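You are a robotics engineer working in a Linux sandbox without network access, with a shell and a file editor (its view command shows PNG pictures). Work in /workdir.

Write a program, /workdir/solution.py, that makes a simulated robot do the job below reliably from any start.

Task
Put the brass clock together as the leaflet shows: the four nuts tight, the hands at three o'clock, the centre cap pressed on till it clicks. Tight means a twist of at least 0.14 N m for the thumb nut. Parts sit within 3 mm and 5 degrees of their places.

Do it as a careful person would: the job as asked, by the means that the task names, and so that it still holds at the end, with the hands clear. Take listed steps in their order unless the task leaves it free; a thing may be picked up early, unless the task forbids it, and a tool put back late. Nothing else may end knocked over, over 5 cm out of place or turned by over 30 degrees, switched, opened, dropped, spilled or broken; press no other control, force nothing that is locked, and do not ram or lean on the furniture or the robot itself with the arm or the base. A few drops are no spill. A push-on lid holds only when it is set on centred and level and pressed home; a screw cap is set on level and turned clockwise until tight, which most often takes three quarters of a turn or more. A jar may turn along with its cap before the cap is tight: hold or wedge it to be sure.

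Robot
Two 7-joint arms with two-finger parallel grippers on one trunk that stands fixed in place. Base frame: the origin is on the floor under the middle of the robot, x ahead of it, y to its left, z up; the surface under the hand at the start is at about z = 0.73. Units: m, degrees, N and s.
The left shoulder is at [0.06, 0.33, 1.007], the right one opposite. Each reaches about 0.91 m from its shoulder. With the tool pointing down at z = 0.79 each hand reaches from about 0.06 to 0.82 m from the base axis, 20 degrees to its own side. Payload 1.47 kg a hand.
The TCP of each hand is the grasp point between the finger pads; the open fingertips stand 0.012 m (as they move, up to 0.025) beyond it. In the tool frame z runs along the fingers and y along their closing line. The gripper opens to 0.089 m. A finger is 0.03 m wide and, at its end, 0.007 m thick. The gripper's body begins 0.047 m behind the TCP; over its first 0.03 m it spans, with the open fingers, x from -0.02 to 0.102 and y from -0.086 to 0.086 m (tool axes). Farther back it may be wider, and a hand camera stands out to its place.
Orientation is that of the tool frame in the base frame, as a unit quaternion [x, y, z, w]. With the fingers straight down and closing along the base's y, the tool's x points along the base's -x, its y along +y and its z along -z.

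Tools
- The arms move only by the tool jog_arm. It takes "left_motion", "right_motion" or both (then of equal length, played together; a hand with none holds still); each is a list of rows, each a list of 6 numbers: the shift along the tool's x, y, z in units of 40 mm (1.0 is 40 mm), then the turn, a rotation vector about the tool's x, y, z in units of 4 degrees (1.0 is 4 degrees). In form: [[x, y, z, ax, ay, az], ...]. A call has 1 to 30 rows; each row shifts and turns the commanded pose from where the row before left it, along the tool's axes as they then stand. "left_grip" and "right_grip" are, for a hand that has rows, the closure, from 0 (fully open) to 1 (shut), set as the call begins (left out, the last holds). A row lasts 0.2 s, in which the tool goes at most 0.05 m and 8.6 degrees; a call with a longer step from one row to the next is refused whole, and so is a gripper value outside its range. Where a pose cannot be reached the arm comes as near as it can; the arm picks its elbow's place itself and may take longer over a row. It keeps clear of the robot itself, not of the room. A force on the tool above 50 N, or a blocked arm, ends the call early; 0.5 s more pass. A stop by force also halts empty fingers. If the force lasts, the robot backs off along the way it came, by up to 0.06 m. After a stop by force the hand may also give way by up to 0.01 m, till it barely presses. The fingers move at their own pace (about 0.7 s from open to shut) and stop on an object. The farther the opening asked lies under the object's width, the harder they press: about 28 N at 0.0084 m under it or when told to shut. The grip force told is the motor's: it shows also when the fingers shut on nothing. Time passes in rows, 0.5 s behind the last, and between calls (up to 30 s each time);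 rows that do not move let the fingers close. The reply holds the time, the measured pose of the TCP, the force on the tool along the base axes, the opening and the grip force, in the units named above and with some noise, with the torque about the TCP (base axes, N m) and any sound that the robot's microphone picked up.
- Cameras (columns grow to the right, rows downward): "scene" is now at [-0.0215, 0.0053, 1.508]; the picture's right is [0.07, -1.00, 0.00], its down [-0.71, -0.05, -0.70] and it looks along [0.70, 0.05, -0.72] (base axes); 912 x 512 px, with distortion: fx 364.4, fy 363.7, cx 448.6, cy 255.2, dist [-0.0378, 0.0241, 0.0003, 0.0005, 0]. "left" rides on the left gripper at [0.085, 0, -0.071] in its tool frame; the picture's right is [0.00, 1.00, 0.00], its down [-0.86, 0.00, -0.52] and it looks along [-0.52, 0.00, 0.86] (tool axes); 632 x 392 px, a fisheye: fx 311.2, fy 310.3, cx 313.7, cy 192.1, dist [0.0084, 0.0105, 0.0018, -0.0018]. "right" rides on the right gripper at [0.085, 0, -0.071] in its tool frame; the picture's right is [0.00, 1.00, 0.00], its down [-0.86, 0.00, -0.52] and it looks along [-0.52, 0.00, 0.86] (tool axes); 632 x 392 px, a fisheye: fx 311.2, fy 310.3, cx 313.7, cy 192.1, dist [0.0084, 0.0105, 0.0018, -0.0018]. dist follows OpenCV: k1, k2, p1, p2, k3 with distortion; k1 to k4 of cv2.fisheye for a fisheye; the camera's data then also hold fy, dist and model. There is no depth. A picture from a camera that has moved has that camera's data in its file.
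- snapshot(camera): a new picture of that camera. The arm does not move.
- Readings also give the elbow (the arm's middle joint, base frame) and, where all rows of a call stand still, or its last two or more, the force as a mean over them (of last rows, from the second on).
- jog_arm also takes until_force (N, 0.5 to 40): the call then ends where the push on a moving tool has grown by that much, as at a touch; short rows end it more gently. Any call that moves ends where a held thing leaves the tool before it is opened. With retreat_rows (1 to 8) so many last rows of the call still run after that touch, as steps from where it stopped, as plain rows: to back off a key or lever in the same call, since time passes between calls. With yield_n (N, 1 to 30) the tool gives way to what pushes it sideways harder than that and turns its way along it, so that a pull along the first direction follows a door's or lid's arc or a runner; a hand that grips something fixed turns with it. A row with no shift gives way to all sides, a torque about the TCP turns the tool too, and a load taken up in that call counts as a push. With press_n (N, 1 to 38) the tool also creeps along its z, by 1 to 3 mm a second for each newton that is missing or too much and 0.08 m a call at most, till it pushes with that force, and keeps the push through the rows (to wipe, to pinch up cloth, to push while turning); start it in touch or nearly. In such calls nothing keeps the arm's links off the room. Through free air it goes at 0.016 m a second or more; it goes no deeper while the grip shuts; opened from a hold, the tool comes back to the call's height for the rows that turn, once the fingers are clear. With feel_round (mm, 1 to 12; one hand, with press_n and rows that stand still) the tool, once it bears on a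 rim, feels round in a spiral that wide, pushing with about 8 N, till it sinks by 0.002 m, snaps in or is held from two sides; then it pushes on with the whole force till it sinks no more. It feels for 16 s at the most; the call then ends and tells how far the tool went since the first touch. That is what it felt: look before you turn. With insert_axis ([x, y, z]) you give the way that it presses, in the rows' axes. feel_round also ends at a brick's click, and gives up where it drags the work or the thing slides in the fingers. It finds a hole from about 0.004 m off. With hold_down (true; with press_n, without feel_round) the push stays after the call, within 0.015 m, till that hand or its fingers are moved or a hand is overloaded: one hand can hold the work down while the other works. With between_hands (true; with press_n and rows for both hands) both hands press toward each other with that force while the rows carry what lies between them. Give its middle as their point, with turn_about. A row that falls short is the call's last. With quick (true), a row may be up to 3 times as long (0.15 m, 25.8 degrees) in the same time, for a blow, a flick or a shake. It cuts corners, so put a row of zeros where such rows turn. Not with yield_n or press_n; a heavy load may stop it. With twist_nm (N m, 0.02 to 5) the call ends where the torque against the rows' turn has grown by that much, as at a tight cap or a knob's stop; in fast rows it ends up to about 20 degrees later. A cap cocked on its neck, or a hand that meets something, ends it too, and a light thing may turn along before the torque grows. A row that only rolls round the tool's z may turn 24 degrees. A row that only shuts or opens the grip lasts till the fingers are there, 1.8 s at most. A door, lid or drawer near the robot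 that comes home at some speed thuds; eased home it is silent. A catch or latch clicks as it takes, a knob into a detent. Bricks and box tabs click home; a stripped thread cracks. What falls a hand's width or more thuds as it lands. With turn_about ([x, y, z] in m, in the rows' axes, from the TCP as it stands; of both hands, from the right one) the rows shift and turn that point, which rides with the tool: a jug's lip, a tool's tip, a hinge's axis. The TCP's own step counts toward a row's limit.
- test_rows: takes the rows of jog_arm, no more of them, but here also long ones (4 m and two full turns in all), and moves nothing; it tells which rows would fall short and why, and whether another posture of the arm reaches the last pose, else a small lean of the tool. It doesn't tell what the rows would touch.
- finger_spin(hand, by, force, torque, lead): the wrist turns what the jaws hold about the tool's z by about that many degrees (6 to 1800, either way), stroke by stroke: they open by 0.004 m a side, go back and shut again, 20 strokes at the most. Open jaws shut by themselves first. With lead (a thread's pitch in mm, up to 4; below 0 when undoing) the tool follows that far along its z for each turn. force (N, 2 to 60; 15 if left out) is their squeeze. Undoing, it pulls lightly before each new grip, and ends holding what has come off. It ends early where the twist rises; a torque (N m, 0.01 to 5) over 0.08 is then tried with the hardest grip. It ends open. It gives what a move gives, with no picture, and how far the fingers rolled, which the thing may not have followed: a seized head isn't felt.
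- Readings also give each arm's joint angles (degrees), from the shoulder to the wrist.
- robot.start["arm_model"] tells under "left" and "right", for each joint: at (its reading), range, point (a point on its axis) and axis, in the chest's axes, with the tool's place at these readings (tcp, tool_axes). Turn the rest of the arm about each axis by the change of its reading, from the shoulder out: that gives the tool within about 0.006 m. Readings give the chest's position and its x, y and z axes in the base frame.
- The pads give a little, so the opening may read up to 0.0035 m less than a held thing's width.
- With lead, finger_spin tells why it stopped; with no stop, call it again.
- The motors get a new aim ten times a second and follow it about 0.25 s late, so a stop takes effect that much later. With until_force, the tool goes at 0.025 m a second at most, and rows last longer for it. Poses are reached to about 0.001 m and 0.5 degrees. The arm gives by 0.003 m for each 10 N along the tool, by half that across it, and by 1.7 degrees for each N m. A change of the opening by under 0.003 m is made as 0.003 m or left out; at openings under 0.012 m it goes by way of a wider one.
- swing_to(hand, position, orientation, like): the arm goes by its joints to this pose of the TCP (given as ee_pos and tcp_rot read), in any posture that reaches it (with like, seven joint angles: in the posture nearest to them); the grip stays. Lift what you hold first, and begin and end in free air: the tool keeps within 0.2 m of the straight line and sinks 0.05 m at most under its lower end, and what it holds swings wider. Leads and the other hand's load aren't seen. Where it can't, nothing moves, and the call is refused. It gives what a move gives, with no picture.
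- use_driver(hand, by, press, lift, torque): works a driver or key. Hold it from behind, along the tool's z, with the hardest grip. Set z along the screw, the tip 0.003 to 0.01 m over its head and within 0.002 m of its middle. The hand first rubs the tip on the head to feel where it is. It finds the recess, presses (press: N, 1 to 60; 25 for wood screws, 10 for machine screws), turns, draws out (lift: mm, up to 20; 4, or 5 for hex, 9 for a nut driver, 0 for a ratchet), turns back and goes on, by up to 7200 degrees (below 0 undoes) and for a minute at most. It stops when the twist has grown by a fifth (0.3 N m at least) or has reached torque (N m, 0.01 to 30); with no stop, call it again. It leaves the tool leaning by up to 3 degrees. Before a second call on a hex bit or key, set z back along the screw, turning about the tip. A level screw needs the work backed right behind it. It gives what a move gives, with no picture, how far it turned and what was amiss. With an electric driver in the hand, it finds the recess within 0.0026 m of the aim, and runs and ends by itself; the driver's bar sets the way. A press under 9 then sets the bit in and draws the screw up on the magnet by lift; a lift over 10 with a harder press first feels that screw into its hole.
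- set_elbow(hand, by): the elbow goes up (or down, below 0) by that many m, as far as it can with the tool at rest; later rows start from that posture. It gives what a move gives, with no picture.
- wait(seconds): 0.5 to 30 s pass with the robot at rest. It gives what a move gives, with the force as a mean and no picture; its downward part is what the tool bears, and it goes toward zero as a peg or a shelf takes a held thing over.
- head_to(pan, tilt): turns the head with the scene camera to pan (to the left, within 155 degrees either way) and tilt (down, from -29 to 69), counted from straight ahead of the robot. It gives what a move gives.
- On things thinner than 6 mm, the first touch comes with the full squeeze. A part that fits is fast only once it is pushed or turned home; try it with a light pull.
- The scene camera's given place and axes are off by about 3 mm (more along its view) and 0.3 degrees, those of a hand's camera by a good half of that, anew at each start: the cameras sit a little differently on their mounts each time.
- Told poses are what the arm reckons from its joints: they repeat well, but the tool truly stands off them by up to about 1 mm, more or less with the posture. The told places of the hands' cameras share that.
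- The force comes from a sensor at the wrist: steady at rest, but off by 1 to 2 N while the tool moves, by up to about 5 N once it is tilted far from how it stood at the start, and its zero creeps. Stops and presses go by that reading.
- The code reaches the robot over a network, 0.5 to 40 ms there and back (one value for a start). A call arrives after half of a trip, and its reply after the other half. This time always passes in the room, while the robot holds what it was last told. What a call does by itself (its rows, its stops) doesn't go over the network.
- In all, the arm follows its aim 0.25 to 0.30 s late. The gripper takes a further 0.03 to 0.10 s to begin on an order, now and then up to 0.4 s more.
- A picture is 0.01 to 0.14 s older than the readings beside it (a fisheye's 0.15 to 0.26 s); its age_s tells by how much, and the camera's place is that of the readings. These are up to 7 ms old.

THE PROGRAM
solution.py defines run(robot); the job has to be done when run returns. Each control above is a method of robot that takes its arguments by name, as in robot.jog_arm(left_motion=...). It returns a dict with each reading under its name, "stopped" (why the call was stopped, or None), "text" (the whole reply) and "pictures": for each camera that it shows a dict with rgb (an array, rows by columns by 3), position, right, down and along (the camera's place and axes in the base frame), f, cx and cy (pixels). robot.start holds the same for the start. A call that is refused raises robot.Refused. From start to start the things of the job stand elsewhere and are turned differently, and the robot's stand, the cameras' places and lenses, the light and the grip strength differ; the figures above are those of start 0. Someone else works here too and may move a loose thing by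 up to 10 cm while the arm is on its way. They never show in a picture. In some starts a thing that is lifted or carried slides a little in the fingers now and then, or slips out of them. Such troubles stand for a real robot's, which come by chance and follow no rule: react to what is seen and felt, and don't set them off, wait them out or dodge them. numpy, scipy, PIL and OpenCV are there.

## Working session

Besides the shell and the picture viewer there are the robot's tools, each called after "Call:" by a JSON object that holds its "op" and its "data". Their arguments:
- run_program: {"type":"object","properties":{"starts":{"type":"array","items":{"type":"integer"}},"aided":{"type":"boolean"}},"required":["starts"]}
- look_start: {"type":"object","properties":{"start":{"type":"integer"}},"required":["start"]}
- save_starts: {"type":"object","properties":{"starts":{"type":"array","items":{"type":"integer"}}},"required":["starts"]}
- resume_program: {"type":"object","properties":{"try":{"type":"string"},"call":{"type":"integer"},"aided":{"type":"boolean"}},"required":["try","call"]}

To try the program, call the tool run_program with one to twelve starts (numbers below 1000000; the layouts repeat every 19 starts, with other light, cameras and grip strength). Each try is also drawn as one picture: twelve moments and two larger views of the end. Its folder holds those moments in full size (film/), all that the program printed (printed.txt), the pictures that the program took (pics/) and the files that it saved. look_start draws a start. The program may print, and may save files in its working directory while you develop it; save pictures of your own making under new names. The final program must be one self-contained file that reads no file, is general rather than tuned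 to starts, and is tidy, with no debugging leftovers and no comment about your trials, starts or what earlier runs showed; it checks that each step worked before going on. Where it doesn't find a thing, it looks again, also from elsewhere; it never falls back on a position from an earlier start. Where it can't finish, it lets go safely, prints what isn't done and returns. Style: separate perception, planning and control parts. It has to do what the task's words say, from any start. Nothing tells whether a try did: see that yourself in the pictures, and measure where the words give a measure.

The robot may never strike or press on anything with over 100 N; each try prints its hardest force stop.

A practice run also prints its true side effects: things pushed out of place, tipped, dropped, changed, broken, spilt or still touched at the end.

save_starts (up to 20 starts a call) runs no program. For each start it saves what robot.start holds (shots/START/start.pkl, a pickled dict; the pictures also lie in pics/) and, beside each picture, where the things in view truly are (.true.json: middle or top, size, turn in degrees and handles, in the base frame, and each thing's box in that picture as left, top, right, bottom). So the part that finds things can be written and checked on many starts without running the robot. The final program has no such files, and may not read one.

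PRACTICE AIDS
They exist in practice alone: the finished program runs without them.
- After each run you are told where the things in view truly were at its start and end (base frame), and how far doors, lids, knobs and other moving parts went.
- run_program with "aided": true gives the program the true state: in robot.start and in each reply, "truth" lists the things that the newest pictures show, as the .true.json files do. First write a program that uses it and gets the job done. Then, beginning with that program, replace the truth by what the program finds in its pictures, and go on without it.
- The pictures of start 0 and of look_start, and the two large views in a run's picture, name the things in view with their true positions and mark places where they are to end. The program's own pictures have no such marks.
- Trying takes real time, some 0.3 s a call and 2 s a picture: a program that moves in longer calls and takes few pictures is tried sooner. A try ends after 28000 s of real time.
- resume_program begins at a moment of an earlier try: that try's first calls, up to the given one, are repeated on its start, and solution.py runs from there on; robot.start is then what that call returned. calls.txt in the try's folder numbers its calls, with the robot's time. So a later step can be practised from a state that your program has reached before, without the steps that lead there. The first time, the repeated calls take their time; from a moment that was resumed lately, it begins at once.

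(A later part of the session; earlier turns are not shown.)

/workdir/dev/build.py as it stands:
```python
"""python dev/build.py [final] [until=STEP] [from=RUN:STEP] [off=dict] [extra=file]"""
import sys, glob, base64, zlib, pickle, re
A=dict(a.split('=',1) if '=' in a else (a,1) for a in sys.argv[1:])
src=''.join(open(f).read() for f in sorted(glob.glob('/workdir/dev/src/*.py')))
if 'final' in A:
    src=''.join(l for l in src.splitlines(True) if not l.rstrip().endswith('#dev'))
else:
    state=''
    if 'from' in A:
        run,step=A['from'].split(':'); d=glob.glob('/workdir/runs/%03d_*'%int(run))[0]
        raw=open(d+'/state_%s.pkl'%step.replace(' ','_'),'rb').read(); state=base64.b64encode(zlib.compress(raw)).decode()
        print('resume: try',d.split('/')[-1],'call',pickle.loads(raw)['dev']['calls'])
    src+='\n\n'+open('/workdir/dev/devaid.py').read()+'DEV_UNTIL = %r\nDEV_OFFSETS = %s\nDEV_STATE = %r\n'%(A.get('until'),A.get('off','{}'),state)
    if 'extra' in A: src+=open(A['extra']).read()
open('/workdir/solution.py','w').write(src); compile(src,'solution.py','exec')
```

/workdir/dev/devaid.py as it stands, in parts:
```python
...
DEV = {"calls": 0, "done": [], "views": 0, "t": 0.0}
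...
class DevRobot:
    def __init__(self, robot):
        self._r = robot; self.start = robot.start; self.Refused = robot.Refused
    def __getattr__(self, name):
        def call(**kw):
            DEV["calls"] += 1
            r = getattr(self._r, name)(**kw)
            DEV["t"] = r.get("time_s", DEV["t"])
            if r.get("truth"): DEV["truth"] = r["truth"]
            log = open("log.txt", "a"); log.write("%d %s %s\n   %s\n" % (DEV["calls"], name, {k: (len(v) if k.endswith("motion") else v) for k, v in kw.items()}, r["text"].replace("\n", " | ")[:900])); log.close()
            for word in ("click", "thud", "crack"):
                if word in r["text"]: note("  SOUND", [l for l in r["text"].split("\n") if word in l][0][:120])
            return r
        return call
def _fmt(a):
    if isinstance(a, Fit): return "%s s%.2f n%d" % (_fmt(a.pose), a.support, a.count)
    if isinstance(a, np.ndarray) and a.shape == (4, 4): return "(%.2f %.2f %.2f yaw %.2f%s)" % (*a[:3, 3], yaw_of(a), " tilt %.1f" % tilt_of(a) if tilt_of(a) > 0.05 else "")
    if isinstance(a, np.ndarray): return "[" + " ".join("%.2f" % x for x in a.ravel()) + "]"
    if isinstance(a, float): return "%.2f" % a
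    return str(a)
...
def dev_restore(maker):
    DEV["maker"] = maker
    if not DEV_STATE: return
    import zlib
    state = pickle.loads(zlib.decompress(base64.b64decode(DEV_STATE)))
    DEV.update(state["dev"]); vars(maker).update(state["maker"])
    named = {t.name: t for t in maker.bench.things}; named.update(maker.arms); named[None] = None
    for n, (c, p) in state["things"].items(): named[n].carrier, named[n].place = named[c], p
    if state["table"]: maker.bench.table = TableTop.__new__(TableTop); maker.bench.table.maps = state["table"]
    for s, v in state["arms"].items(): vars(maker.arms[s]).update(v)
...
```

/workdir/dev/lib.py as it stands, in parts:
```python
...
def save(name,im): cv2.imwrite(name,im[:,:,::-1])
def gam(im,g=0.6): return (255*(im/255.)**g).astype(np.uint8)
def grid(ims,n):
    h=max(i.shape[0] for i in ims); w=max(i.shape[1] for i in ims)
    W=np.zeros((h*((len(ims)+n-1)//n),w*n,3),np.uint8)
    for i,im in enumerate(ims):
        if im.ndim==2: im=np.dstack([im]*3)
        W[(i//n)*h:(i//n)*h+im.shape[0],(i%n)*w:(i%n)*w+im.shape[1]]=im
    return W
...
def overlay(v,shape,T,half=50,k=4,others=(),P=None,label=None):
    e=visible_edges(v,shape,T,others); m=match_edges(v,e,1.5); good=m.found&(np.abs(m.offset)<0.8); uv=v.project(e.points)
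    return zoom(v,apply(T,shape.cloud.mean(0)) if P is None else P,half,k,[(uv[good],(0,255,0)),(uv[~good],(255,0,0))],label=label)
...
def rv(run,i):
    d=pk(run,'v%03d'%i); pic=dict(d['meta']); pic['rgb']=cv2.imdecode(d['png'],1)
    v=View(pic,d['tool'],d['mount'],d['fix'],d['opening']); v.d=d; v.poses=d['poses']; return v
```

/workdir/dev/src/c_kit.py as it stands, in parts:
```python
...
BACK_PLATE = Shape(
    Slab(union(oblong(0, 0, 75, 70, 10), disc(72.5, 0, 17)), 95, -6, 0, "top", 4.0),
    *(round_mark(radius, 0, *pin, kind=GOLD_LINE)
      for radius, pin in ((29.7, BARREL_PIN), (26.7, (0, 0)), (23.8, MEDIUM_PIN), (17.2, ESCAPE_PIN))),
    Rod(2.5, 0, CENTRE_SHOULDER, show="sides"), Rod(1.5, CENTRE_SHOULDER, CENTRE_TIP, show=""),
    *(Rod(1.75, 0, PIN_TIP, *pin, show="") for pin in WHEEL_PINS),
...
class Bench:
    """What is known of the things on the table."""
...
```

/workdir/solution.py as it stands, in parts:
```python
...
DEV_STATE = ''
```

Call:
{"op": "run_program", "data": {"starts": [0], "aided": true}}

```text
start 0: the program ran to its end; ended at 366 s after 236 calls; force stops 0; side effects: none; picture: runs/008_start0/film.png
truly, at the start (base frame, m): clock back plate middle [0.798, 0.038, 0.783], turned -108.0 degrees; spring barrel middle [0.72, 0.416, 0.767], turned -77.0 degrees; escape wheel middle [0.65, 0.308, 0.767], turned -77.0 degrees; clock anchor middle [0.63, 0.392, 0.767], turned -77.0 degrees; large clock wheel middle [0.741, 0.324, 0.767], turned -77.0 degrees; medium clock wheel middle [0.761, 0.241, 0.767], turned -77.0 degrees; hour wheel middle [0.668, 0.23, 0.752], turned -77.0 degrees; clock pillar middle [0.651, -0.107, 0.767], turned -95.0 degrees; clock pillar middle [0.647, -0.152, 0.767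], turned -95.0 degrees; clock pillar middle [0.644, -0.196, 0.767], turned -95.0 degrees; clock pillar middle [0.64, -0.241, 0.767], turned -95.0 degrees; hour hand middle [0.616, -0.288, 0.748], turned -95.0 degrees; minute hand middle [0.62, -0.33, 0.748], turned -95.0 degrees; clock front plate middle [0.798, -0.14, 0.752], turned -90.0 degrees; clock dial middle [0.824, -0.324, 0.739], turned -110.0 degrees; thumb nut middle [0.593, -0.102, 0.75], turned -95.0 degrees
truly, at the end (base frame, m): clock back plate middle [0.614, 0.02, 0.783], turned -91.0 degrees; spring barrel middle [0.576, 0.039, 0.769], turned -122.0 degrees; escape wheel middle [0.64, 0.01, 0.769], turned -86.0 degrees; clock anchor middle [0.649, 0.039, 0.769], turned -104.0 degrees; large clock wheel middle [0.607, 0.02, 0.769], turned -102.0 degrees; medium clock wheel middle [0.618, -0.01, 0.769], turned -116.0 degrees; hour wheel middle [0.668, 0.23, 0.752], turned -77.0 degrees; clock pillar middle [0.651, -0.107, 0.767], turned -95.0 degrees; clock pillar middle [0.647, -0.152, 0.767], turned -95.0 degrees; clock pillar middle [0.644, -0.196, 0.767], turned -95.0 degrees; clock pillar middle [0.64, -0.241, 0.767], turned -95.0 degrees; hour hand middle [0.616, -0.288, 0.748], turned -95.0 degrees; minute hand middle [0.62, -0.33, 0.748], turned -95.0 degrees; clock front plate middle [0.798, -0.14, 0.752], turned -90.0 degrees; clock dial middle [0.824, -0.324, 0.739], turned -110.0 degrees; thumb nut middle [0.593, -0.102, 0.75], turned -95.0 degrees
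```

```bash
cd /workdir; cat runs/008_start0/notes.txt; cat runs/008_start0/printed.txt
```

```text
c9 v2 survey wheel tray (697.32 318.59 743.98 yaw 13.13) s0.98 n183
c9 v2 survey fittings tray (613.45 -216.04 743.49 yaw -4.23) s0.79 n161
c9 v2 survey back plate (791.81 39.30 746.58 yaw -17.94) s0.85 n696
c9 v2 survey front plate (790.17 -141.11 747.79 yaw 0.13) s0.74 n540
c9 v2 survey dial (826.44 -323.90 729.12 yaw -19.86) s0.84 n372
c9 v2 survey cap (624.47 25.01 729.99 yaw 0.00) s0.76 n50
c9 v2 == done survey t=15
c21 v5 calibrated left [0.91 -1.58 1.67] [-0.10 -0.11 0.23] (791.04 38.56 746.01 yaw -18.32) s0.80 n2149
c21 v5 == done calibrate left t=46
c21 v5 way (608.00 20.00 746.01 yaw 0.00)
c21 v5 park (610.00 140.00 730.00 yaw 0.00)
c24 v6 take cap left yaw -30 lean 0 (624.03 24.38 729.98 yaw 0.00) s0.62 n50 [-0.44 -0.63 -0.01]
c33 v7   gripped w 14.8 off [-0.76 0.39 0.24] F [-0.30 -0.30 -0.20]
c33 v7   both (623.96 24.31 729.72 yaw 0.00) s0.61 n84 last (623.96 24.17 729.72 yaw 0.00) s0.71 n34 in hand [0.95 -0.13 21.41] plan [0.00 0.00 21.40]
c43 v8 take back plate left yaw -33 lean 24 (791.53 38.85 746.16 yaw -18.30) s0.89 n648 [0.49 0.29 0.14]
c52 v9   gripped w 5.9 off [-0.55 0.47 0.02] F [0.10 0.30 0.10]
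c52 v9   both (791.40 38.88 746.17 yaw -18.33) s0.89 n1199 last (791.28 38.91 746.17 yaw -18.35) s0.89 n550 in hand [0.06 -0.38 18.25] plan [-0.25 -0.00 18.38]
c53 v9   carried [0.70 0.00 -6.30] 5.90
c54 v9   carried [0.20 0.10 -8.70] 5.90
c59 v9 == done bring near t=108
c71 v12 calibrated right [-1.14 0.35 -1.86] [-0.15 0.24 0.20] (607.12 19.72 745.99 yaw -1.41) s0.88 n2141
c71 v12 == done calibrate right t=136
c76 v13 take anchor left yaw -2 lean 0 (629.64 394.68 743.90 yaw -77.82) s0.94 n173 [-0.69 2.37 -0.09]
c85 v14   gripped w 9.2 off [-0.79 0.35 -0.34] F [-0.70 -0.40 0.00]
c85 v14   both (629.62 394.67 744.11 yaw -77.57) s0.75 n267 last (629.19 394.53 744.11 yaw -76.38) s0.58 n90 in hand [0.32 -0.20 15.44] plan [0.00 0.00 15.31]
c90 v15   hold 0.73 91 [-0.12 -0.05 -0.10] [0.51 -0.77 -0.41] w 9.2
c90 v15   clock (606.88 19.38 745.56 yaw -1.84) s0.88 n673 [-0.23 -0.34 -0.44]
c94 v16   hold 0.72 90 [0.03 -0.03 -0.22] [0.43 -0.75 -0.35] w 9.2
c94 v16   clock both (606.82 19.55 745.36 yaw -1.78) s0.91 n1278
c94 v16   clock (606.82 19.60 745.36 yaw -1.78) s0.93 n605 [-0.07 0.22 -0.19]
c99 v16   insert [0.00 0.00] from [0.00 0.10 49.60] to [0.40 0.80 0.50] True F [0.10 0.00 0.30]
c104 v17   clock (606.68 19.57 745.29 yaw -1.73) s0.94 n617 [-0.14 -0.02 -0.07]
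c104 v17   seated 0.85 (-0.19 0.03 0.94 yaw 2.54)
c104 v17 == done anchor t=185
c107 v18 take escape wheel left yaw -2 lean 0 (649.98 306.74 743.98 yaw 13.13) s0.69 n99 [-0.03 -1.13 -0.01]
c116 v19   gripped w 9.2 off [-0.45 -0.26 0.52] F [-0.10 0.10 0.70]
c116 v19   both (649.92 306.84 743.87 yaw 13.13) s0.64 n165 last (649.91 307.03 743.87 yaw 13.13) s0.64 n67 in hand [0.51 -0.05 19.89] plan [0.00 -0.00 20.31]
c121 v20   hold 0.74 65 [-0.15 -0.01 0.12] [-0.07 -0.54 -0.00] w 9.2
c121 v20   clock (606.86 19.40 745.19 yaw -1.91) s0.85 n697 [0.18 -0.18 -0.11]
c125 v21   hold 0.71 66 [-0.02 -0.06 0.01] [0.05 -0.28 -0.00] w 9.2
c125 v21   clock both (606.83 19.51 745.13 yaw -1.85) s0.81 n1286
c125 v21   clock (606.81 19.54 745.13 yaw -1.83) s0.77 n590 [-0.05 0.15 -0.06]
c130 v21   insert [0.00 0.00] from [-0.15 0.21 49.68] to [0.15 0.41 8.78] True F [0.50 -0.10 -0.50]
c132 v21   insert [0.70 0.00] from [0.25 0.61 12.58] to [0.45 0.11 1.28] True F [0.00 -0.10 0.50]
c137 v22   clock (606.68 19.62 745.19 yaw -1.84) s0.90 n530 [-0.13 0.07 0.06]
c137 v22   seated 0.66 (0.07 0.02 0.28 yaw -0.00)
c137 v22 == done escape wheel t=228
c140 v23 take barrel left yaw 13 lean 0 (720.24 415.60 744.16 yaw 13.13) s0.90 n189 [0.51 -0.63 0.18]
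c149 v24   gripped w 10.0 off [-0.07 -0.10 0.13] F [-0.10 -0.10 -0.10]
c149 v24   both (720.31 415.72 744.25 yaw 13.13) s0.88 n305 last (720.37 415.83 744.25 yaw 13.13) s0.84 n116 in hand [0.21 -0.08 14.09] plan [0.00 0.00 14.31]
c154 v25   hold 0.87 116 [0.15 0.02 -0.22] [0.05 -0.10 0.00] w 10.0
c154 v25   clock (606.53 18.94 745.13 yaw -1.82) s0.83 n521 [-0.15 -0.68 -0.06]
c158 v26   hold 0.87 116 [0.18 0.01 -0.26] [0.05 -0.21 0.00] w 10.0
c158 v26   clock both (606.68 19.03 745.28 yaw -1.82) s0.83 n999
c158 v26   clock (606.73 19.03 745.28 yaw -1.81) s0.81 n479 [0.20 0.09 0.15]
c163 v26   insert [0.00 0.00] from [0.00 0.54 49.43] to [0.30 0.44 0.83] True F [0.00 -0.60 0.10]
c168 v27   clock (606.63 19.07 744.93 yaw -1.82) s0.84 n436 [-0.10 0.05 -0.36]
c168 v27   seated 0.87 (0.41 -0.02 1.84 yaw -0.00)
c168 v27 == done barrel t=272
c171 v28 take large wheel left yaw -2 lean 0 (741.53 323.01 744.08 yaw 13.13) s0.85 n158 [0.23 -0.70 0.10]
c180 v29   gripped w 9.6 off [0.19 -0.31 -0.25] F [-0.20 -0.30 0.10]
c180 v29   both (741.56 323.00 744.15 yaw 13.13) s0.71 n251 last (741.61 323.01 744.15 yaw 13.13) s0.49 n93 in hand [-0.18 0.29 16.99] plan [0.00 -0.00 16.81]
c185 v30   hold 0.65 95 [0.37 -0.28 0.11] [-0.17 -0.64 0.00] w 9.6
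c185 v30   clock (606.71 19.11 744.83 yaw -1.83) s0.84 n460 [0.08 0.03 -0.09]
c189 v31   hold 0.68 94 [0.34 -0.29 0.13] [-0.16 -0.71 0.00] w 9.6
c189 v31   clock both (606.79 19.24 745.03 yaw -1.78) s0.82 n959
c189 v31   clock (606.81 19.29 745.03 yaw -1.79) s0.81 n501 [0.10 0.18 0.19]
c194 v31   insert [0.00 0.00] from [0.29 -0.04 92.28] to [0.89 -0.44 83.08] True F [-0.20 -0.70 0.40]
c196 v31   insert [0.70 0.00] from [0.79 -0.04 85.98] to [0.99 -0.14 83.08] True F [0.10 -0.20 0.40]
c198 v31   insert [0.35 0.61] from [0.59 -0.24 86.78] to [0.89 -0.14 83.18] True F [-0.10 -0.50 0.20]
c200 v31   insert [-0.35 0.61] from [-0.11 0.16 85.88] to [-0.21 -0.04 1.18] True F [-0.20 0.00 0.20]
c205 v32   clock (606.68 19.42 744.93 yaw -1.86) s0.75 n415 [-0.13 0.14 -0.10]
c205 v32   seated 0.68 (0.23 -0.17 0.63 yaw -0.00)
c205 v32 == done large wheel t=324
c208 v33 take medium wheel left yaw -2 lean 6 (761.01 240.07 743.92 yaw 13.13) s0.87 n139 [0.40 -0.87 -0.06]
c217 v34   gripped w 9.2 off [-0.32 0.19 0.21] F [0.10 0.00 -0.10]
c217 v34   both (760.99 240.04 743.82 yaw 13.13) s0.87 n224 last (761.02 240.00 743.82 yaw 13.13) s0.84 n85 in hand [0.32 -0.12 20.74] plan [0.00 -0.00 20.85]
c222 v35   hold 0.79 86 [-0.05 0.03 -0.03] [-0.02 -0.17 -0.00] w 9.2
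c222 v35   clock (606.99 19.20 744.78 yaw -1.76) s0.74 n459 [0.31 -0.22 -0.15]
c226 v36   hold 0.77 86 [0.02 0.04 -0.06] [-0.06 -0.19 -0.00] w 9.2
c226 v36   clock both (607.13 19.26 745.06 yaw -1.77) s0.78 n872
c226 v36   clock (607.18 19.27 745.06 yaw -1.78) s0.82 n417 [0.19 0.07 0.29]
c231 v36   insert [0.00 0.00] from [0.01 -0.08 49.85] to [0.91 0.02 0.75] True F [-0.10 0.10 0.20]
c236 v37   clock (607.16 19.14 744.96 yaw -1.83) s0.79 n424 [-0.02 -0.14 -0.10]
c236 v37   seated 0.82 (0.07 0.01 1.30 yaw -0.00)
c236 v37 == done medium wheel t=366
```

View /workdir/runs/008_start0/film.png

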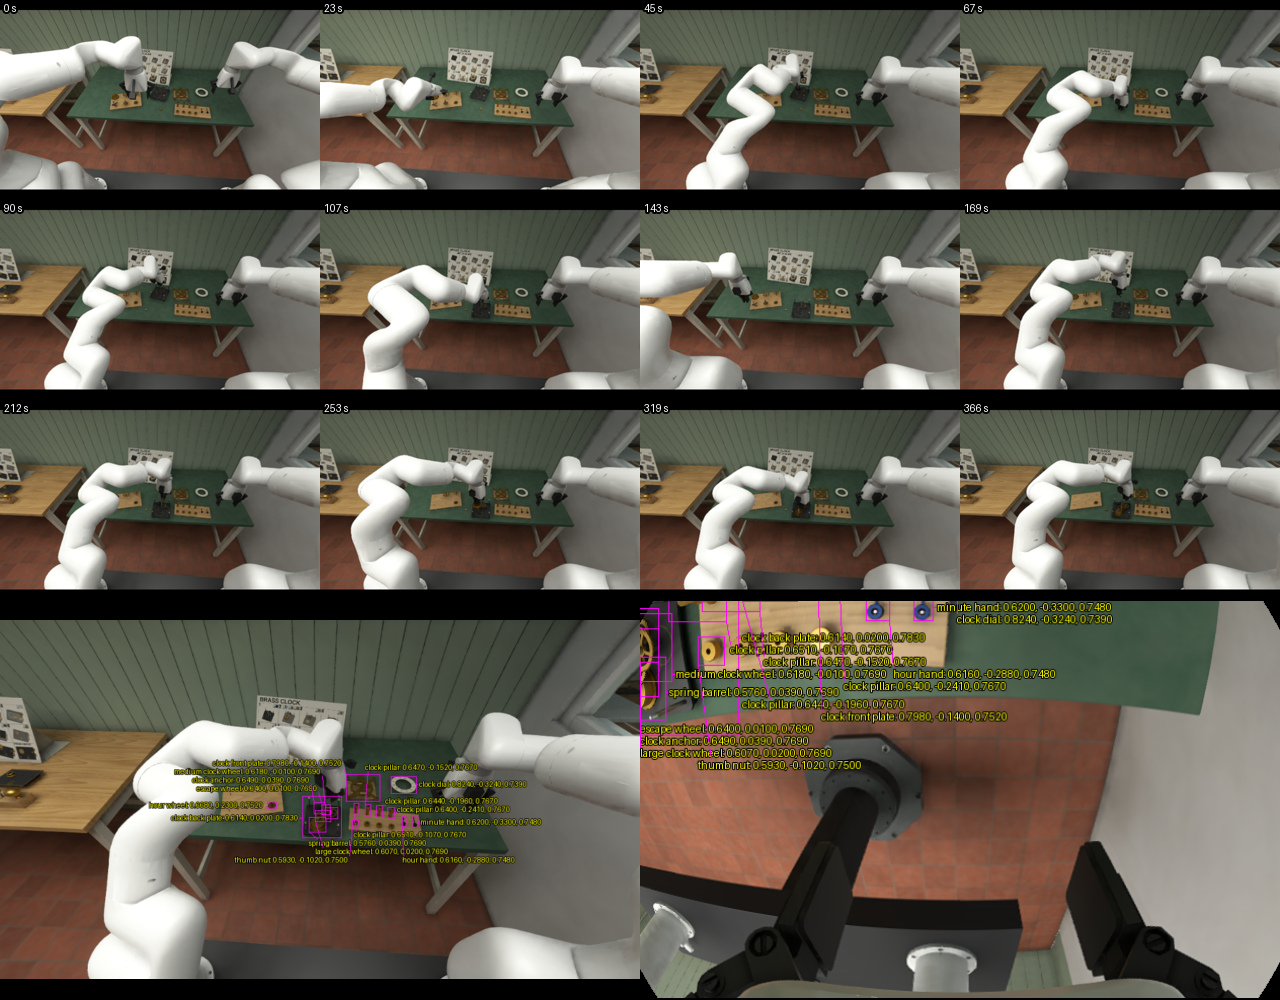

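```bash
cd /workdir/runs/008_start0; ls -l --time-style=full-iso | awk '{print $7,$9}' | sort | sed -n '2,4p;$p'; du -sh .; grep -A1 -E '^(128|129|130|131|132|193|194) ' log.txt | cut -c1-700; head -3 calls.txt | cut -c1-200; ls pics | head -5
```

```text
00:00:00.000000000 calls.txt
00:00:00.000000000 film.png
15:38:23.460399587 solution.py
15:47:52.992470285 film
39M	.
128 jog_arm {'left_motion': 2}
   time_s: 215.6 | left_ee_pos: [0.6391, 0.0086, 0.8567] | left_tcp_rot: [0.989, -0.147, -0.002, -0.001] | left_force: [0.2, -0.1, -0.4] | left_wrist_torque: [0.02, 0.03, -0.01] | left_grip_width: 0.0092 | left_gripper_force: 27.3 | left_joint angles: [23.7, 45.3, 8.3, 69.7, -6.5, 65.8, 15.3] | left_elbow: [0.2811, 0.2251, 1.1759] | right_ee_pos: [0.4998, -0.3595, 0.9603] | right_tcp_rot: [1.0, 0.001, 0.002, -0.001] | right_force: [-0.1, -0.1, 0.1] | right_wrist_torque: [0.02, -0.02, 0.0] | right_grip_width: 0.0888 | right_gripper_force: 0.0 | right_joint angles: [-11.3, -5.1, 7.1, 123.8, 0.9, 61.0, -4.6] | right_elbow: [0.0861, -0.3291, 1.3031] | left joints allow a turn about the tool's z 
129 jog_arm {'left_motion': 2}
   time_s: 216.5 | left_ee_pos: [0.6394, 0.0091, 0.8547] | left_tcp_rot: [0.989, -0.147, -0.002, -0.001] | left_force: [0.0, -0.1, -0.3] | left_wrist_torque: [0.01, -0.01, 0.01] | left_grip_width: 0.0092 | left_gripper_force: 28.3 | left_joint angles: [23.7, 45.4, 8.3, 69.8, -6.5, 65.6, 15.3] | left_elbow: [0.2811, 0.2251, 1.1759] | right_ee_pos: [0.4998, -0.3595, 0.9603] | right_tcp_rot: [1.0, 0.001, 0.002, -0.001] | right_force: [0.2, -0.1, 0.1] | right_wrist_torque: [0.02, 0.03, 0.0] | right_grip_width: 0.0888 | right_gripper_force: 0.1 | right_joint angles: [-11.3, -5.1, 7.1, 123.8, 0.9, 61.0, -4.7] | right_elbow: [0.0861, -0.3291, 1.3031] | left joints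 allow a turn about the tool's z of
130 jog_arm {'until_force': 3.0, 'left_motion': 21}
   time_s: 220.0 | left_ee_pos: [0.6397, 0.0093, 0.8138] | left_tcp_rot: [0.989, -0.147, -0.002, -0.001] | left_force: [0.5, -0.1, -0.5] | left_wrist_torque: [0.0, -0.04, 0.0] | left_grip_width: 0.0092 | left_gripper_force: 28.1 | left_joint angles: [23.7, 48.1, 8.0, 72.0, -6.8, 60.7, 15.5] | left_elbow: [0.2891, 0.2218, 1.1641] | right_ee_pos: [0.4999, -0.3595, 0.9603] | right_tcp_rot: [1.0, 0.001, 0.002, -0.001] | right_force: [-0.2, -0.1, 0.1] | right_wrist_torque: [0.03, -0.02, 0.0] | right_grip_width: 0.0888 | right_gripper_force: 0.1 | right_joint angles: [-11.3, -5.1, 7.1, 123.8, 0.9, 61.0, -4.7] | right_elbow: [0.0861, -0.3291, 1.3031] | left joints allow a turn about the tool's z of
131 jog_arm {'left_motion': 2}
   time_s: 221.0 | left_ee_pos: [0.6398, 0.0095, 0.8176] | left_tcp_rot: [0.989, -0.147, -0.002, -0.001] | left_force: [-0.3, 0.2, -0.5] | left_wrist_torque: [-0.02, -0.08, -0.01] | left_grip_width: 0.0092 | left_gripper_force: 27.7 | left_joint angles: [23.7, 47.8, 8.0, 71.9, -6.8, 61.1, 15.5] | left_elbow: [0.2879, 0.2219, 1.165] | right_ee_pos: [0.4999, -0.3595, 0.9603] | right_tcp_rot: [1.0, 0.001, 0.002, -0.001] | right_force: [0.0, 0.0, -0.1] | right_wrist_torque: [0.02, 0.01, 0.01] | right_grip_width: 0.0888 | right_gripper_force: 0.0 | right_joint angles: [-11.3, -5.1, 7.1, 123.8, 0.9, 61.0, -4.7] | right_elbow: [0.0861, -0.3291, 1.3031] | left joints allow a turn about the tool's z 
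132 jog_arm {'until_force': 3.0, 'left_motion': 8}
   time_s: 223.1 | left_ee_pos: [0.64, 0.009, 0.8063] | left_tcp_rot: [0.989, -0.147, -0.002, -0.001] | left_force: [0.0, -0.1, 0.5] | left_wrist_torque: [-0.01, -0.02, 0.0] | left_grip_width: 0.0092 | left_gripper_force: 27.9 | left_joint angles: [23.8, 48.8, 7.9, 72.1, -6.9, 59.9, 15.6] | left_elbow: [0.2899, 0.221, 1.1612] | right_ee_pos: [0.4998, -0.3595, 0.9603] | right_tcp_rot: [1.0, 0.001, 0.002, -0.001] | right_force: [0.2, -0.1, 0.1] | right_wrist_torque: [0.02, 0.04, 0.0] | right_grip_width: 0.0888 | right_gripper_force: 0.1 | right_joint angles: [-11.3, -5.1, 7.1, 123.8, 0.9, 61.0, -4.7] | right_elbow: [0.0861, -0.3291, 1.3031] | left joints allow a turn about the tool's z of: [21
--
193 jog_arm {'left_motion': 2}
   time_s: 303.6 | left_ee_pos: [0.6073, 0.0195, 0.8903] | left_tcp_rot: [0.963, -0.271, 0.001, 0.001] | left_force: [-0.4, -0.3, -0.4] | left_wrist_torque: [0.02, -0.06, 0.0] | left_grip_width: 0.0096 | left_gripper_force: 28.0 | left_joint angles: [21.2, 35.4, 11.4, 81.1, -7.2, 64.1, 2.2] | left_elbow: [0.254, 0.244, 1.2162] | right_ee_pos: [0.4999, -0.3595, 0.9603] | right_tcp_rot: [1.0, 0.001, 0.002, -0.001] | right_force: [0.0, -0.1, -0.3] | right_wrist_torque: [0.01, 0.0, 0.0] | right_grip_width: 0.0888 | right_gripper_force: 0.0 | right_joint angles: [-11.2, -5.1, 7.1, 123.8, 0.9, 61.0, -4.7] | right_elbow: [0.0861, -0.3291, 1.3031] | left joints allow a turn about the tool's z of: [1
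194 jog_arm {'until_force': 3.0, 'left_motion': 30}
   time_s: 306.3 | left_ee_pos: [0.6079, 0.0191, 0.8811] | left_tcp_rot: [0.962, -0.271, 0.001, 0.001] | left_force: [-0.2, -0.7, 0.4] | left_wrist_torque: [0.07, -0.02, 0.0] | left_grip_width: 0.0096 | left_gripper_force: 28.2 | left_joint angles: [21.2, 36.0, 11.3, 81.6, -7.3, 62.9, 2.3] | left_elbow: [0.2562, 0.243, 1.2141] | right_ee_pos: [0.4998, -0.3595, 0.9603] | right_tcp_rot: [1.0, 0.001, 0.002, -0.001] | right_force: [0.0, 0.0, -0.3] | right_wrist_torque: [0.0, 0.0, 0.0] | right_grip_width: 0.0888 | right_gripper_force: 0.1 | right_joint angles: [-11.2, -5.1, 7.1, 123.8, 0.9, 61.0, -4.7] | right_elbow: [0.0861, -0.3291, 1.3031] | left joints allow a turn about the tool's z of: [190
1 5.2 s swing_to
2 6.2 s wait
3 6.2 s snapshot
000_left.json
000_left.png
000_right.json
000_right.png
000_scene.json
```

```bash
cd /workdir; cat > /tmp/a.py <<'E'
exec(open('/workdir/dev/lib.py').read())
ims=[gam(rv(8,i).rgb,0.8) for i in (13,14,16,21,31,37)]
save('pics/a.png',grid(ims,3))
E
python /tmp/a.py
```

```text
(no output)
```

View /workdir/pics/a.png

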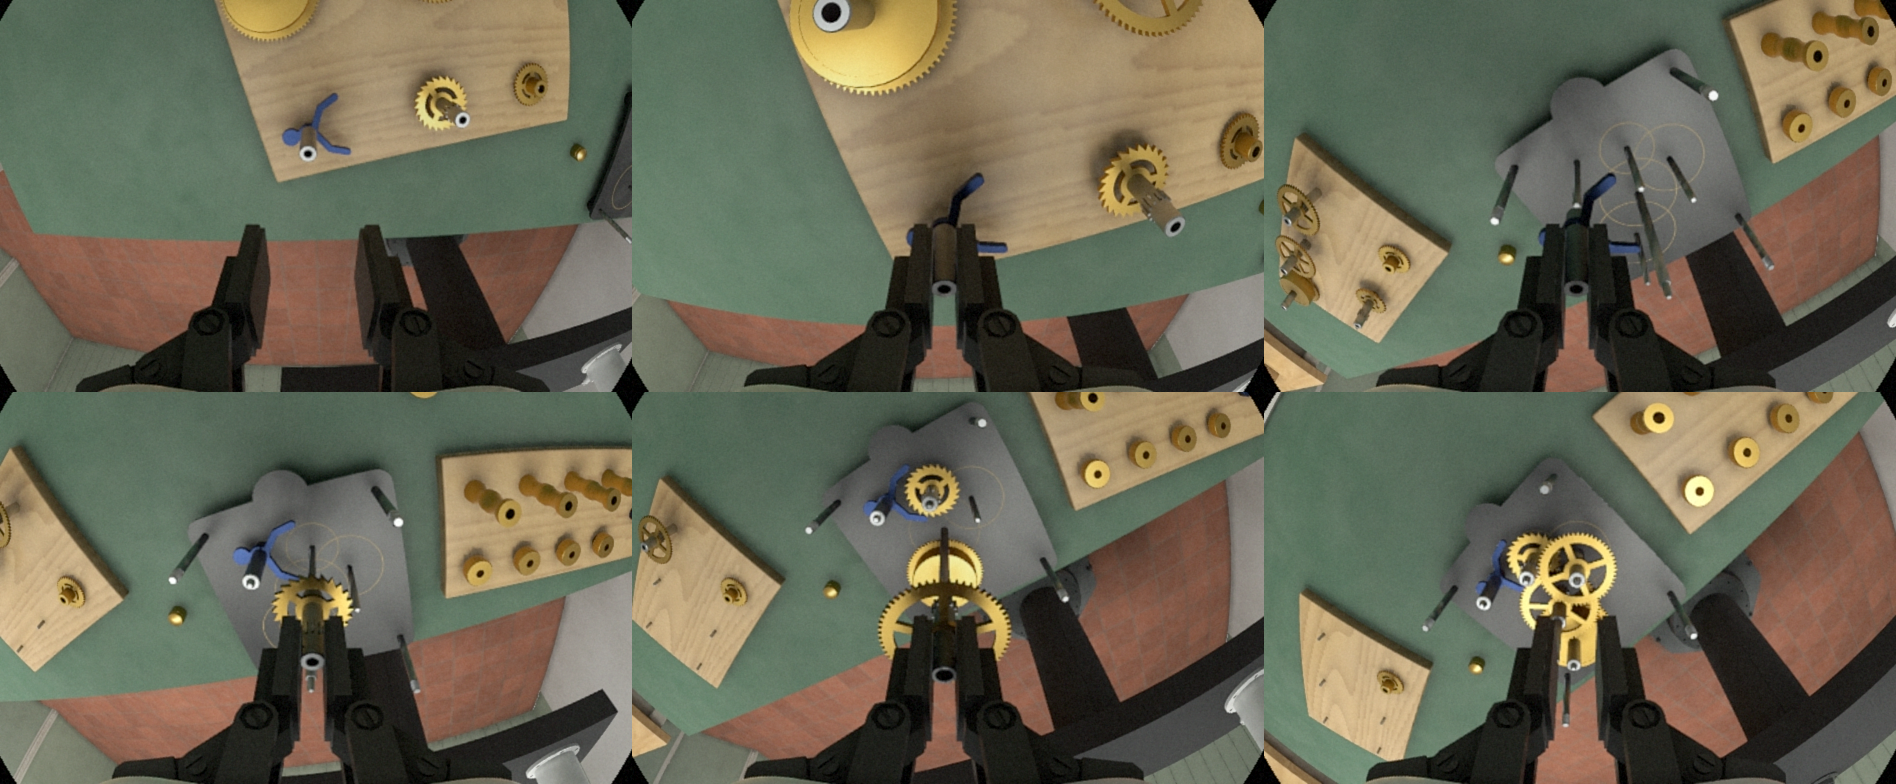

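```bash
cd /workdir; python dev/build.py "from=8:medium wheel" "until=front plate"
```

```text
resume: try 008_start0 call 236
```

Call:
{"op": "resume_program", "data": {"try": "008_start0", "call": 236, "aided": true}}

```text
start 0: the program crashed; ended at 366 s after 0 calls; force stops 0; side effects: none; picture: runs/009_start0/film.png
truly, at the start (base frame, m): clock back plate middle [0.798, 0.038, 0.783], turned -108.0 degrees; spring barrel middle [0.72, 0.416, 0.767], turned -77.0 degrees; escape wheel middle [0.65, 0.308, 0.767], turned -77.0 degrees; clock anchor middle [0.63, 0.392, 0.767], turned -77.0 degrees; large clock wheel middle [0.741, 0.324, 0.767], turned -77.0 degrees; medium clock wheel middle [0.761, 0.241, 0.767], turned -77.0 degrees; hour wheel middle [0.668, 0.23, 0.752], turned -77.0 degrees; clock pillar middle [0.651, -0.107, 0.767], turned -95.0 degrees; clock pillar middle [0.647, -0.152, 0.767], turned -95.0 degrees; clock pillar middle [0.644, -0.196, 0.767], turned -95.0 degrees; clock pillar middle [0.64, -0.241, 0.767], turned -95.0 degrees; hour hand middle [0.616, -0.288, 0.748], turned -95.0 degrees; minute hand middle [0.62, -0.33, 0.748], turned -95.0 degrees; clock front plate middle [0.798, -0.14, 0.752], turned -90.0 degrees; clock dial middle [0.824, -0.324, 0.739], turned -110.0 degrees; thumb nut middle [0.593, -0.102, 0.75], turned -95.0 degrees
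truly, at the end (base frame, m): clock back plate middle [0.614, 0.02, 0.783], turned -91.0 degrees; spring barrel middle [0.576, 0.039, 0.769], turned -122.0 degrees; escape wheel middle [0.64, 0.01, 0.769], turned -86.0 degrees; clock anchor middle [0.649, 0.039, 0.769], turned -104.0 degrees; large clock wheel middle [0.607, 0.02, 0.769], turned -102.0 degrees; medium clock wheel middle [0.618, -0.01, 0.769], turned -116.0 degrees; hour wheel middle [0.668, 0.23, 0.752], turned -77.0 degrees; clock pillar middle [0.651, -0.107, 0.767], turned -95.0 degrees; clock pillar middle [0.647, -0.152, 0.767], turned -95.0 degrees; clock pillar middle [0.644, -0.196, 0.767], turned -95.0 degrees; clock pillar middle [0.64, -0.241, 0.767], turned -95.0 degrees; hour hand middle [0.616, -0.288, 0.748], turned -95.0 degrees; minute hand middle [0.62, -0.33, 0.748], turned -95.0 degrees; clock front plate middle [0.798, -0.14, 0.752], turned -90.0 degrees; clock dial middle [0.824, -0.324, 0.739], turned -110.0 degrees; thumb nut middle [0.593, -0.102, 0.75], turned -95.0 degrees
Traceback (most recent call last):
  File "solution.py", line 1361, in run
    maker = Clockmaker(robot)
  File "solution.py", line 1108, in __init__
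    self.arms = {side: Arm(robot, side) for side in SHOULDERS}
                       ~~~^^^^^^^^^^^^^
  File "solution.py", line 996, in __init__
    self.mounts = [inverse(self.read) @ told_pose(robot.start["pictures"][side])]
                                                  ~~~~~~~~~~~~~~~~~~~~~~~^^^^^^
KeyError: 'right'
```

```bash
cd /workdir; cat runs/009*/notes.txt runs/009*/printed.txt
```

```text
Traceback (most recent call last):
  File "solution.py", line 1361, in run
    maker = Clockmaker(robot)
  File "solution.py", line 1108, in __init__
    self.arms = {side: Arm(robot, side) for side in SHOULDERS}
                       ~~~^^^^^^^^^^^^^
  File "solution.py", line 996, in __init__
    self.mounts = [inverse(self.read) @ told_pose(robot.start["pictures"][side])]
                                                  ~~~~~~~~~~~~~~~~~~~~~~~^^^^^^
KeyError: 'right'cat: 'runs/009*/notes.txt': No such file or directory
```

```bash
cd /workdir; python - <<'E'
p='/workdir/dev/devaid.py'; s=open(p).read()
s=s.replace('''        self._r = robot; self.start = robot.start; self.Refused = robot.Refused
''','''        self._r = robot; self.start = robot.start; self.Refused = robot.Refused
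        if DEV_STATE:
            fake = dict(position=[0, 0, 0], right=[1, 0, 0], down=[0, 1, 0], along=[0, 0, 1])
            self.start = dict(robot.wait(seconds=0.5), pictures={"left": fake, "right": fake})
''')
s=s.replace('''DEV.update(state["dev"]); vars''','''DEV.update(state["dev"]); DEV["calls"] += 1; vars''')
s=s.replace('''r["text"].replace("\\n", " | ")[:900]''','''_brief(r["text"])''')
s=s.replace('''def _fmt(a):''','''def _brief(text):
    return " | ".join(l for l in text.split("\\n") if not any(w in l for w in ("elbow:", "chest", "head pan", "truth", "allow a turn")))[:1500]
def _fmt(a):''')
open(p,'w').write(s)
E
python dev/build.py "from=8:medium wheel" "until=front plate"
```

```text
resume: try 008_start0 call 236
```

Call:
{"op": "resume_program", "data": {"try": "008_start0", "call": 236, "aided": true}}

```text
start 0: the program ran to its end; ended at 525 s after 121 calls; force stops 0; side effects: skel pillar3 is still touched; picture: runs/010_start0/film.png
truly, at the start (base frame, m): clock back plate middle [0.798, 0.038, 0.783], turned -108.0 degrees; spring barrel middle [0.72, 0.416, 0.767], turned -77.0 degrees; escape wheel middle [0.65, 0.308, 0.767], turned -77.0 degrees; clock anchor middle [0.63, 0.392, 0.767], turned -77.0 degrees; large clock wheel middle [0.741, 0.324, 0.767], turned -77.0 degrees; medium clock wheel middle [0.761, 0.241, 0.767], turned -77.0 degrees; hour wheel middle [0.668, 0.23, 0.752], turned -77.0 degrees; clock pillar middle [0.651, -0.107, 0.767], turned -95.0 degrees; clock pillar middle [0.647, -0.152, 0.767], turned -95.0 degrees; clock pillar middle [0.644, -0.196, 0.767], turned -95.0 degrees; clock pillar middle [0.64, -0.241, 0.767], turned -95.0 degrees; hour hand middle [0.616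, -0.288, 0.748], turned -95.0 degrees; minute hand middle [0.62, -0.33, 0.748], turned -95.0 degrees; clock front plate middle [0.798, -0.14, 0.752], turned -90.0 degrees; clock dial middle [0.824, -0.324, 0.739], turned -110.0 degrees; thumb nut middle [0.593, -0.102, 0.75], turned -95.0 degrees
truly, at the end (base frame, m): clock back plate middle [0.614, 0.02, 0.783], turned -91.0 degrees; spring barrel middle [0.576, 0.039, 0.769], turned -122.0 degrees; escape wheel middle [0.64, 0.01, 0.769], turned -86.0 degrees; clock anchor middle [0.649, 0.039, 0.769], turned -104.0 degrees; large clock wheel middle [0.607, 0.02, 0.769], turned -102.0 degrees; medium clock wheel middle [0.618, -0.01, 0.769], turned -116.0 degrees; hour wheel middle [0.668, 0.23, 0.752], turned -77.0 degrees; clock pillar middle [0.67, 0.077, 0.769], turned -85.0 degrees; clock pillar middle [0.667, -0.04, 0.769], turned -85.0 degrees; clock pillar middle [0.546, 0.08, 0.769], turned -69.0 degrees; clock pillar middle [0.521, -0.047, 0.875], turned -86.0 degrees; hour hand middle [0.616, -0.288, 0.748], turned -95.0 degrees; minute hand middle [0.62, -0.33, 0.748], turned -95.0 degrees; clock front plate middle [0.798, -0.14, 0.752], turned -90.0 degrees; clock dial middle [0.824, -0.324, 0.739], turned -110.0 degrees; thumb nut middle [0.593, -0.102, 0.75], turned -95.0 degrees
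Not done: the clock is not where it was
```

```bash
cd /workdir; cat runs/010*/notes.txt runs/010*/printed.txt; head -2 runs/010*/calls.txt;  tail -2 runs/010*/calls.txt
```

```text
c240 v38 take pillar 1 left yaw -34 lean 12 (651.09 -108.13 743.48 yaw -4.23) s0.97 n61 [1.42 -2.22 -0.01]
c249 v39   gripped w 14.8 off [0.63 0.46 -0.07] F [0.30 0.30 0.30]
c249 v39   both (651.04 -108.22 743.89 yaw -4.23) s0.86 n117 last (650.86 -108.30 743.89 yaw -4.23) s0.82 n57 in hand [-0.69 -0.19 13.93] plan [0.00 -0.00 14.28]
c254 v40   hold 0.95 56 [-0.32 0.12 0.30] [-0.15 0.41 -0.00] w 14.8
c254 v40   clock (606.88 19.52 745.10 yaw -1.87) s0.70 n418 [-0.28 0.38 0.14]
c258 v41   hold 0.95 55 [-0.33 0.10 0.29] [0.01 0.43 -0.00] w 14.8
c258 v41   clock both (606.92 19.77 745.26 yaw -1.83) s0.73 n812
c258 v41   clock (606.96 19.82 745.26 yaw -1.85) s0.77 n389 [0.08 0.30 0.15]
c263 v41   insert [0.00 0.00] from [0.20 0.46 58.59] to [0.50 -0.04 49.69] True F [0.00 0.10 -0.40]
c265 v41   insert [0.70 0.00] from [0.70 -0.14 52.29] to [0.70 -0.04 48.89] True F [0.30 0.10 -0.70]
c267 v41   insert [0.35 0.61] from [0.70 0.56 52.99] to [0.80 0.86 0.49] True F [-0.40 0.20 0.30]
c272 v42   clock (606.95 20.09 745.11 yaw -1.90) s0.77 n348 [-0.01 0.27 -0.15]
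c272 v42   seated 0.96 (0.09 0.32 1.68 yaw 0.00)
c272 v42 == done pillar 1 t=411
c277 v43 take pillar 2 right yaw 11 lean 0 (647.13 -151.86 743.47 yaw -4.23) s1.00 n74 [0.77 -1.07 -0.02]
c286 v44   gripped w 14.4 off [0.44 0.06 -0.24] F [-0.50 0.10 -0.10]
c286 v44   both (647.16 -151.78 743.58 yaw -4.23) s0.95 n129 last (647.10 -151.58 743.58 yaw -4.23) s0.84 n55 in hand [-0.44 -0.35 11.53] plan [0.00 0.00 11.40]
c291 v45   hold 0.98 55 [0.40 0.06 -0.43] [-0.40 -0.21 -0.00] w 14.4
c291 v45   clock (606.80 19.61 745.02 yaw -1.38) s0.73 n420 [-0.16 -0.48 -0.08]
c295 v46   hold 0.93 55 [0.33 0.05 -0.31] [-0.35 -0.05 -0.00] w 14.4
c295 v46   clock both (606.83 19.84 745.73 yaw -1.36) s0.71 n788
c295 v46   clock (606.89 19.90 745.73 yaw -1.36) s0.77 n365 [0.09 0.30 0.71]
c300 v46   insert [0.00 0.00] from [0.22 0.73 58.73] to [0.12 0.43 -0.07] True F [-0.10 0.30 0.10]
c305 v47   clock (607.03 19.78 745.66 yaw -1.33) s0.77 n308 [0.14 -0.12 -0.07]
c305 v47   seated 0.91 (0.04 -0.10 0.16 yaw -0.00)
c305 v47 == done pillar 2 t=456
c308 v48 take pillar 3 right yaw 11 lean 0 (643.73 -196.78 743.45 yaw -4.23) s1.00 n74 [0.69 -1.11 -0.04]
c317 v49   gripped w 14.4 off [0.27 -0.50 -0.42] F [0.00 0.30 0.20]
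c317 v49   both (643.74 -196.73 743.44 yaw -4.23) s0.80 n126 last (643.56 -196.05 743.44 yaw -4.23) s0.86 n56 in hand [-0.25 -0.29 11.83] plan [0.00 0.00 11.40]
c322 v50   hold 0.88 56 [0.21 -0.07 -0.18] [0.04 0.06 0.00] w 14.4
c322 v50   clock (606.92 19.56 745.89 yaw -1.40) s0.79 n345 [-0.11 -0.23 0.23]
c326 v51   hold 0.89 56 [0.32 -0.07 -0.32] [-0.04 -0.06 0.00] w 14.4
c326 v51   clock both (606.99 19.83 746.37 yaw -1.46) s0.73 n732
c326 v51   clock (606.99 19.86 746.37 yaw -1.48) s0.73 n374 [0.07 0.30 0.48]
c331 v51   insert [0.00 0.00] from [0.34 -0.32 57.50] to [0.24 0.18 48.20] True F [-0.40 0.10 -0.90]
c333 v51   insert [0.70 0.00] from [0.24 0.18 50.80] to [-0.16 0.08 6.50] True F [-1.40 0.00 -0.60]
c335 v51   insert [0.35 0.61] from [-0.16 -0.12 9.60] to [-0.26 0.28 -0.90] True F [-0.40 0.20 -0.30]
c340 v52   clock (606.64 19.72 746.24 yaw -1.33) s0.77 n314 [-0.35 -0.14 -0.13]
c340 v52   seated 0.91 (-0.05 0.13 -0.65 yaw -0.00)
c340 v52 == done pillar 3 t=501
c343 v53 take pillar 4 right yaw 11 lean 0 (640.19 -241.60 743.45 yaw -4.23) s1.00 n74 [0.48 -1.05 -0.04]
c352 v54   gripped w 14.8 off [0.18 -0.11 -0.73] F [0.00 -0.10 -0.40]
c352 v54   both (640.28 -241.45 743.77 yaw -4.23) s0.90 n130 last (640.15 -241.12 743.77 yaw -4.23) s0.86 n58 in hand [-0.07 -0.40 11.81] plan [0.00 0.00 11.40]
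c357 v55   hold 0.98 57 [-0.05 0.05 -0.12] [-0.10 -0.45 -0.00] w 14.8
c357 v55   clock (597.86 20.36 746.24 yaw -1.16) s0.27 n237 [-8.78 0.64 0.00]
Not done: the clock is not where it was
1 5.2 s swing_to
2 6.2 s wait
356 524.9 s wait
357 524.9 s snapshot
```

```bash
cd /workdir; cat > /tmp/a.py <<'E'
exec(open('/workdir/dev/lib.py').read())
ims=[gam(rv(10,i).rgb,0.8) for i in (41,46,51,55)]
v=rv(10,55); T=v.poses['back plate']
oth=[(Bench().things[i].shape,v.poses[Bench().things[i].name]) for i in range(4,12)]
ims.append(overlay(v,BACK_PLATE,T,150,2,oth))
v=rv(10,51); T=v.poses['back plate']
ims.append(overlay(v,BACK_PLATE,T,150,2,oth[:-1]))
save('pics/a.png',grid(ims,3))
E
python /tmp/a.py; grep -A1 -E '^(263|265|267|331|333) ' runs/010*/log.txt | cut -c1-900 | sed 's/| right_ee.*right_joint angles[^|]*//'
```

```text
263 jog_arm {'until_force': 3.0, 'left_motion': 23}
   time_s: 399.3 | left_ee_pos: [0.6691, 0.0762, 0.8467] | left_tcp_rot: [0.984, -0.146, 0.104, 0.015] | left_force: [0.0, 0.1, -0.4] | left_wrist_torque: [-0.01, 0.0, 0.0] | left_grip_width: 0.0144 | left_gripper_force: 27.9 | left_joint angles: [18.9, 35.7, 5.0, 91.1, -6.4, 41.5, 10.2] | stopped in row 8 (left hand): the force on the tool changed by as much as was asked; the commanded pose now lies on the row's line, as far along as the tool got
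--
265 jog_arm {'until_force': 3.0, 'left_motion': 18}
   time_s: 401.4 | left_ee_pos: [0.6693, 0.0762, 0.8459] | left_tcp_rot: [0.984, -0.146, 0.104, 0.015] | left_force: [0.3, 0.1, -0.7] | left_wrist_torque: [-0.02, 0.05, -0.01] | left_grip_width: 0.0144 | left_gripper_force: 28.1 | left_joint angles: [18.9, 35.8, 5.0, 91.0, -6.4, 41.5, 10.1] | stopped in row 3 (left hand): the force on the tool changed by as much as was asked; the commanded pose now lies on the row's line, as far along as the tool got
--
267 jog_arm {'until_force': 3.0, 'left_motion': 17}
   time_s: 406.1 | left_ee_pos: [0.6694, 0.0771, 0.7975] | left_tcp_rot: [0.984, -0.146, 0.104, 0.015] | left_force: [-0.4, 0.2, 0.3] | left_wrist_torque: [-0.06, -0.03, 0.0] | left_grip_width: 0.0144 | left_gripper_force: 28.0 | left_joint angles: [19.1, 40.3, 4.4, 92.3, -7.0, 35.7, 10.6] | stopped in row 16 (left hand): the force on the tool changed by as much as was asked; the commanded pose now lies on the row's line, as far along as the tool got
--
331 jog_arm {'until_force': 3.0, 'right_motion': 23}
   time_s: 488.9 | left_ee_pos: [0.5004, 0.3597, 0.96] | left_tcp_rot: [1.0, -0.002, -0.001, -0.001] | left_force: [-0.3, -0.1, -0.2] | left_wrist_torque: [0.01, -0.04, 0.01] | left_grip_width: 0.0237 | left_gripper_force: 0.0 | left_joint angles: [0.9, -4.8, -4.6, 123.4, -0.5, 61.4, -3.6] | stopped in row 8 (right hand): the force on the tool changed by as much as was asked; the commanded pose now lies on the row's line, as far along as the tool got
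--
333 jog_arm {'until_force': 3.0, 'right_motion': 17}
   time_s: 492.8 | left_ee_pos: [0.5004, 0.3596, 0.9601] | left_tcp_rot: [1.0, -0.002, -0.001, -0.001] | left_force: [-0.1, -0.1, 0.0] | left_wrist_torque: [0.0, -0.01, 0.0] | left_grip_width: 0.0237 | left_gripper_force: 0.0 | left_joint angles: [0.9, -4.8, -4.6, 123.4, -0.5, 61.4, -3.6] | stopped in row 12 (right hand): the force on the tool changed by as much as was asked; the commanded pose now lies on the row's line, as far along as the tool got
```

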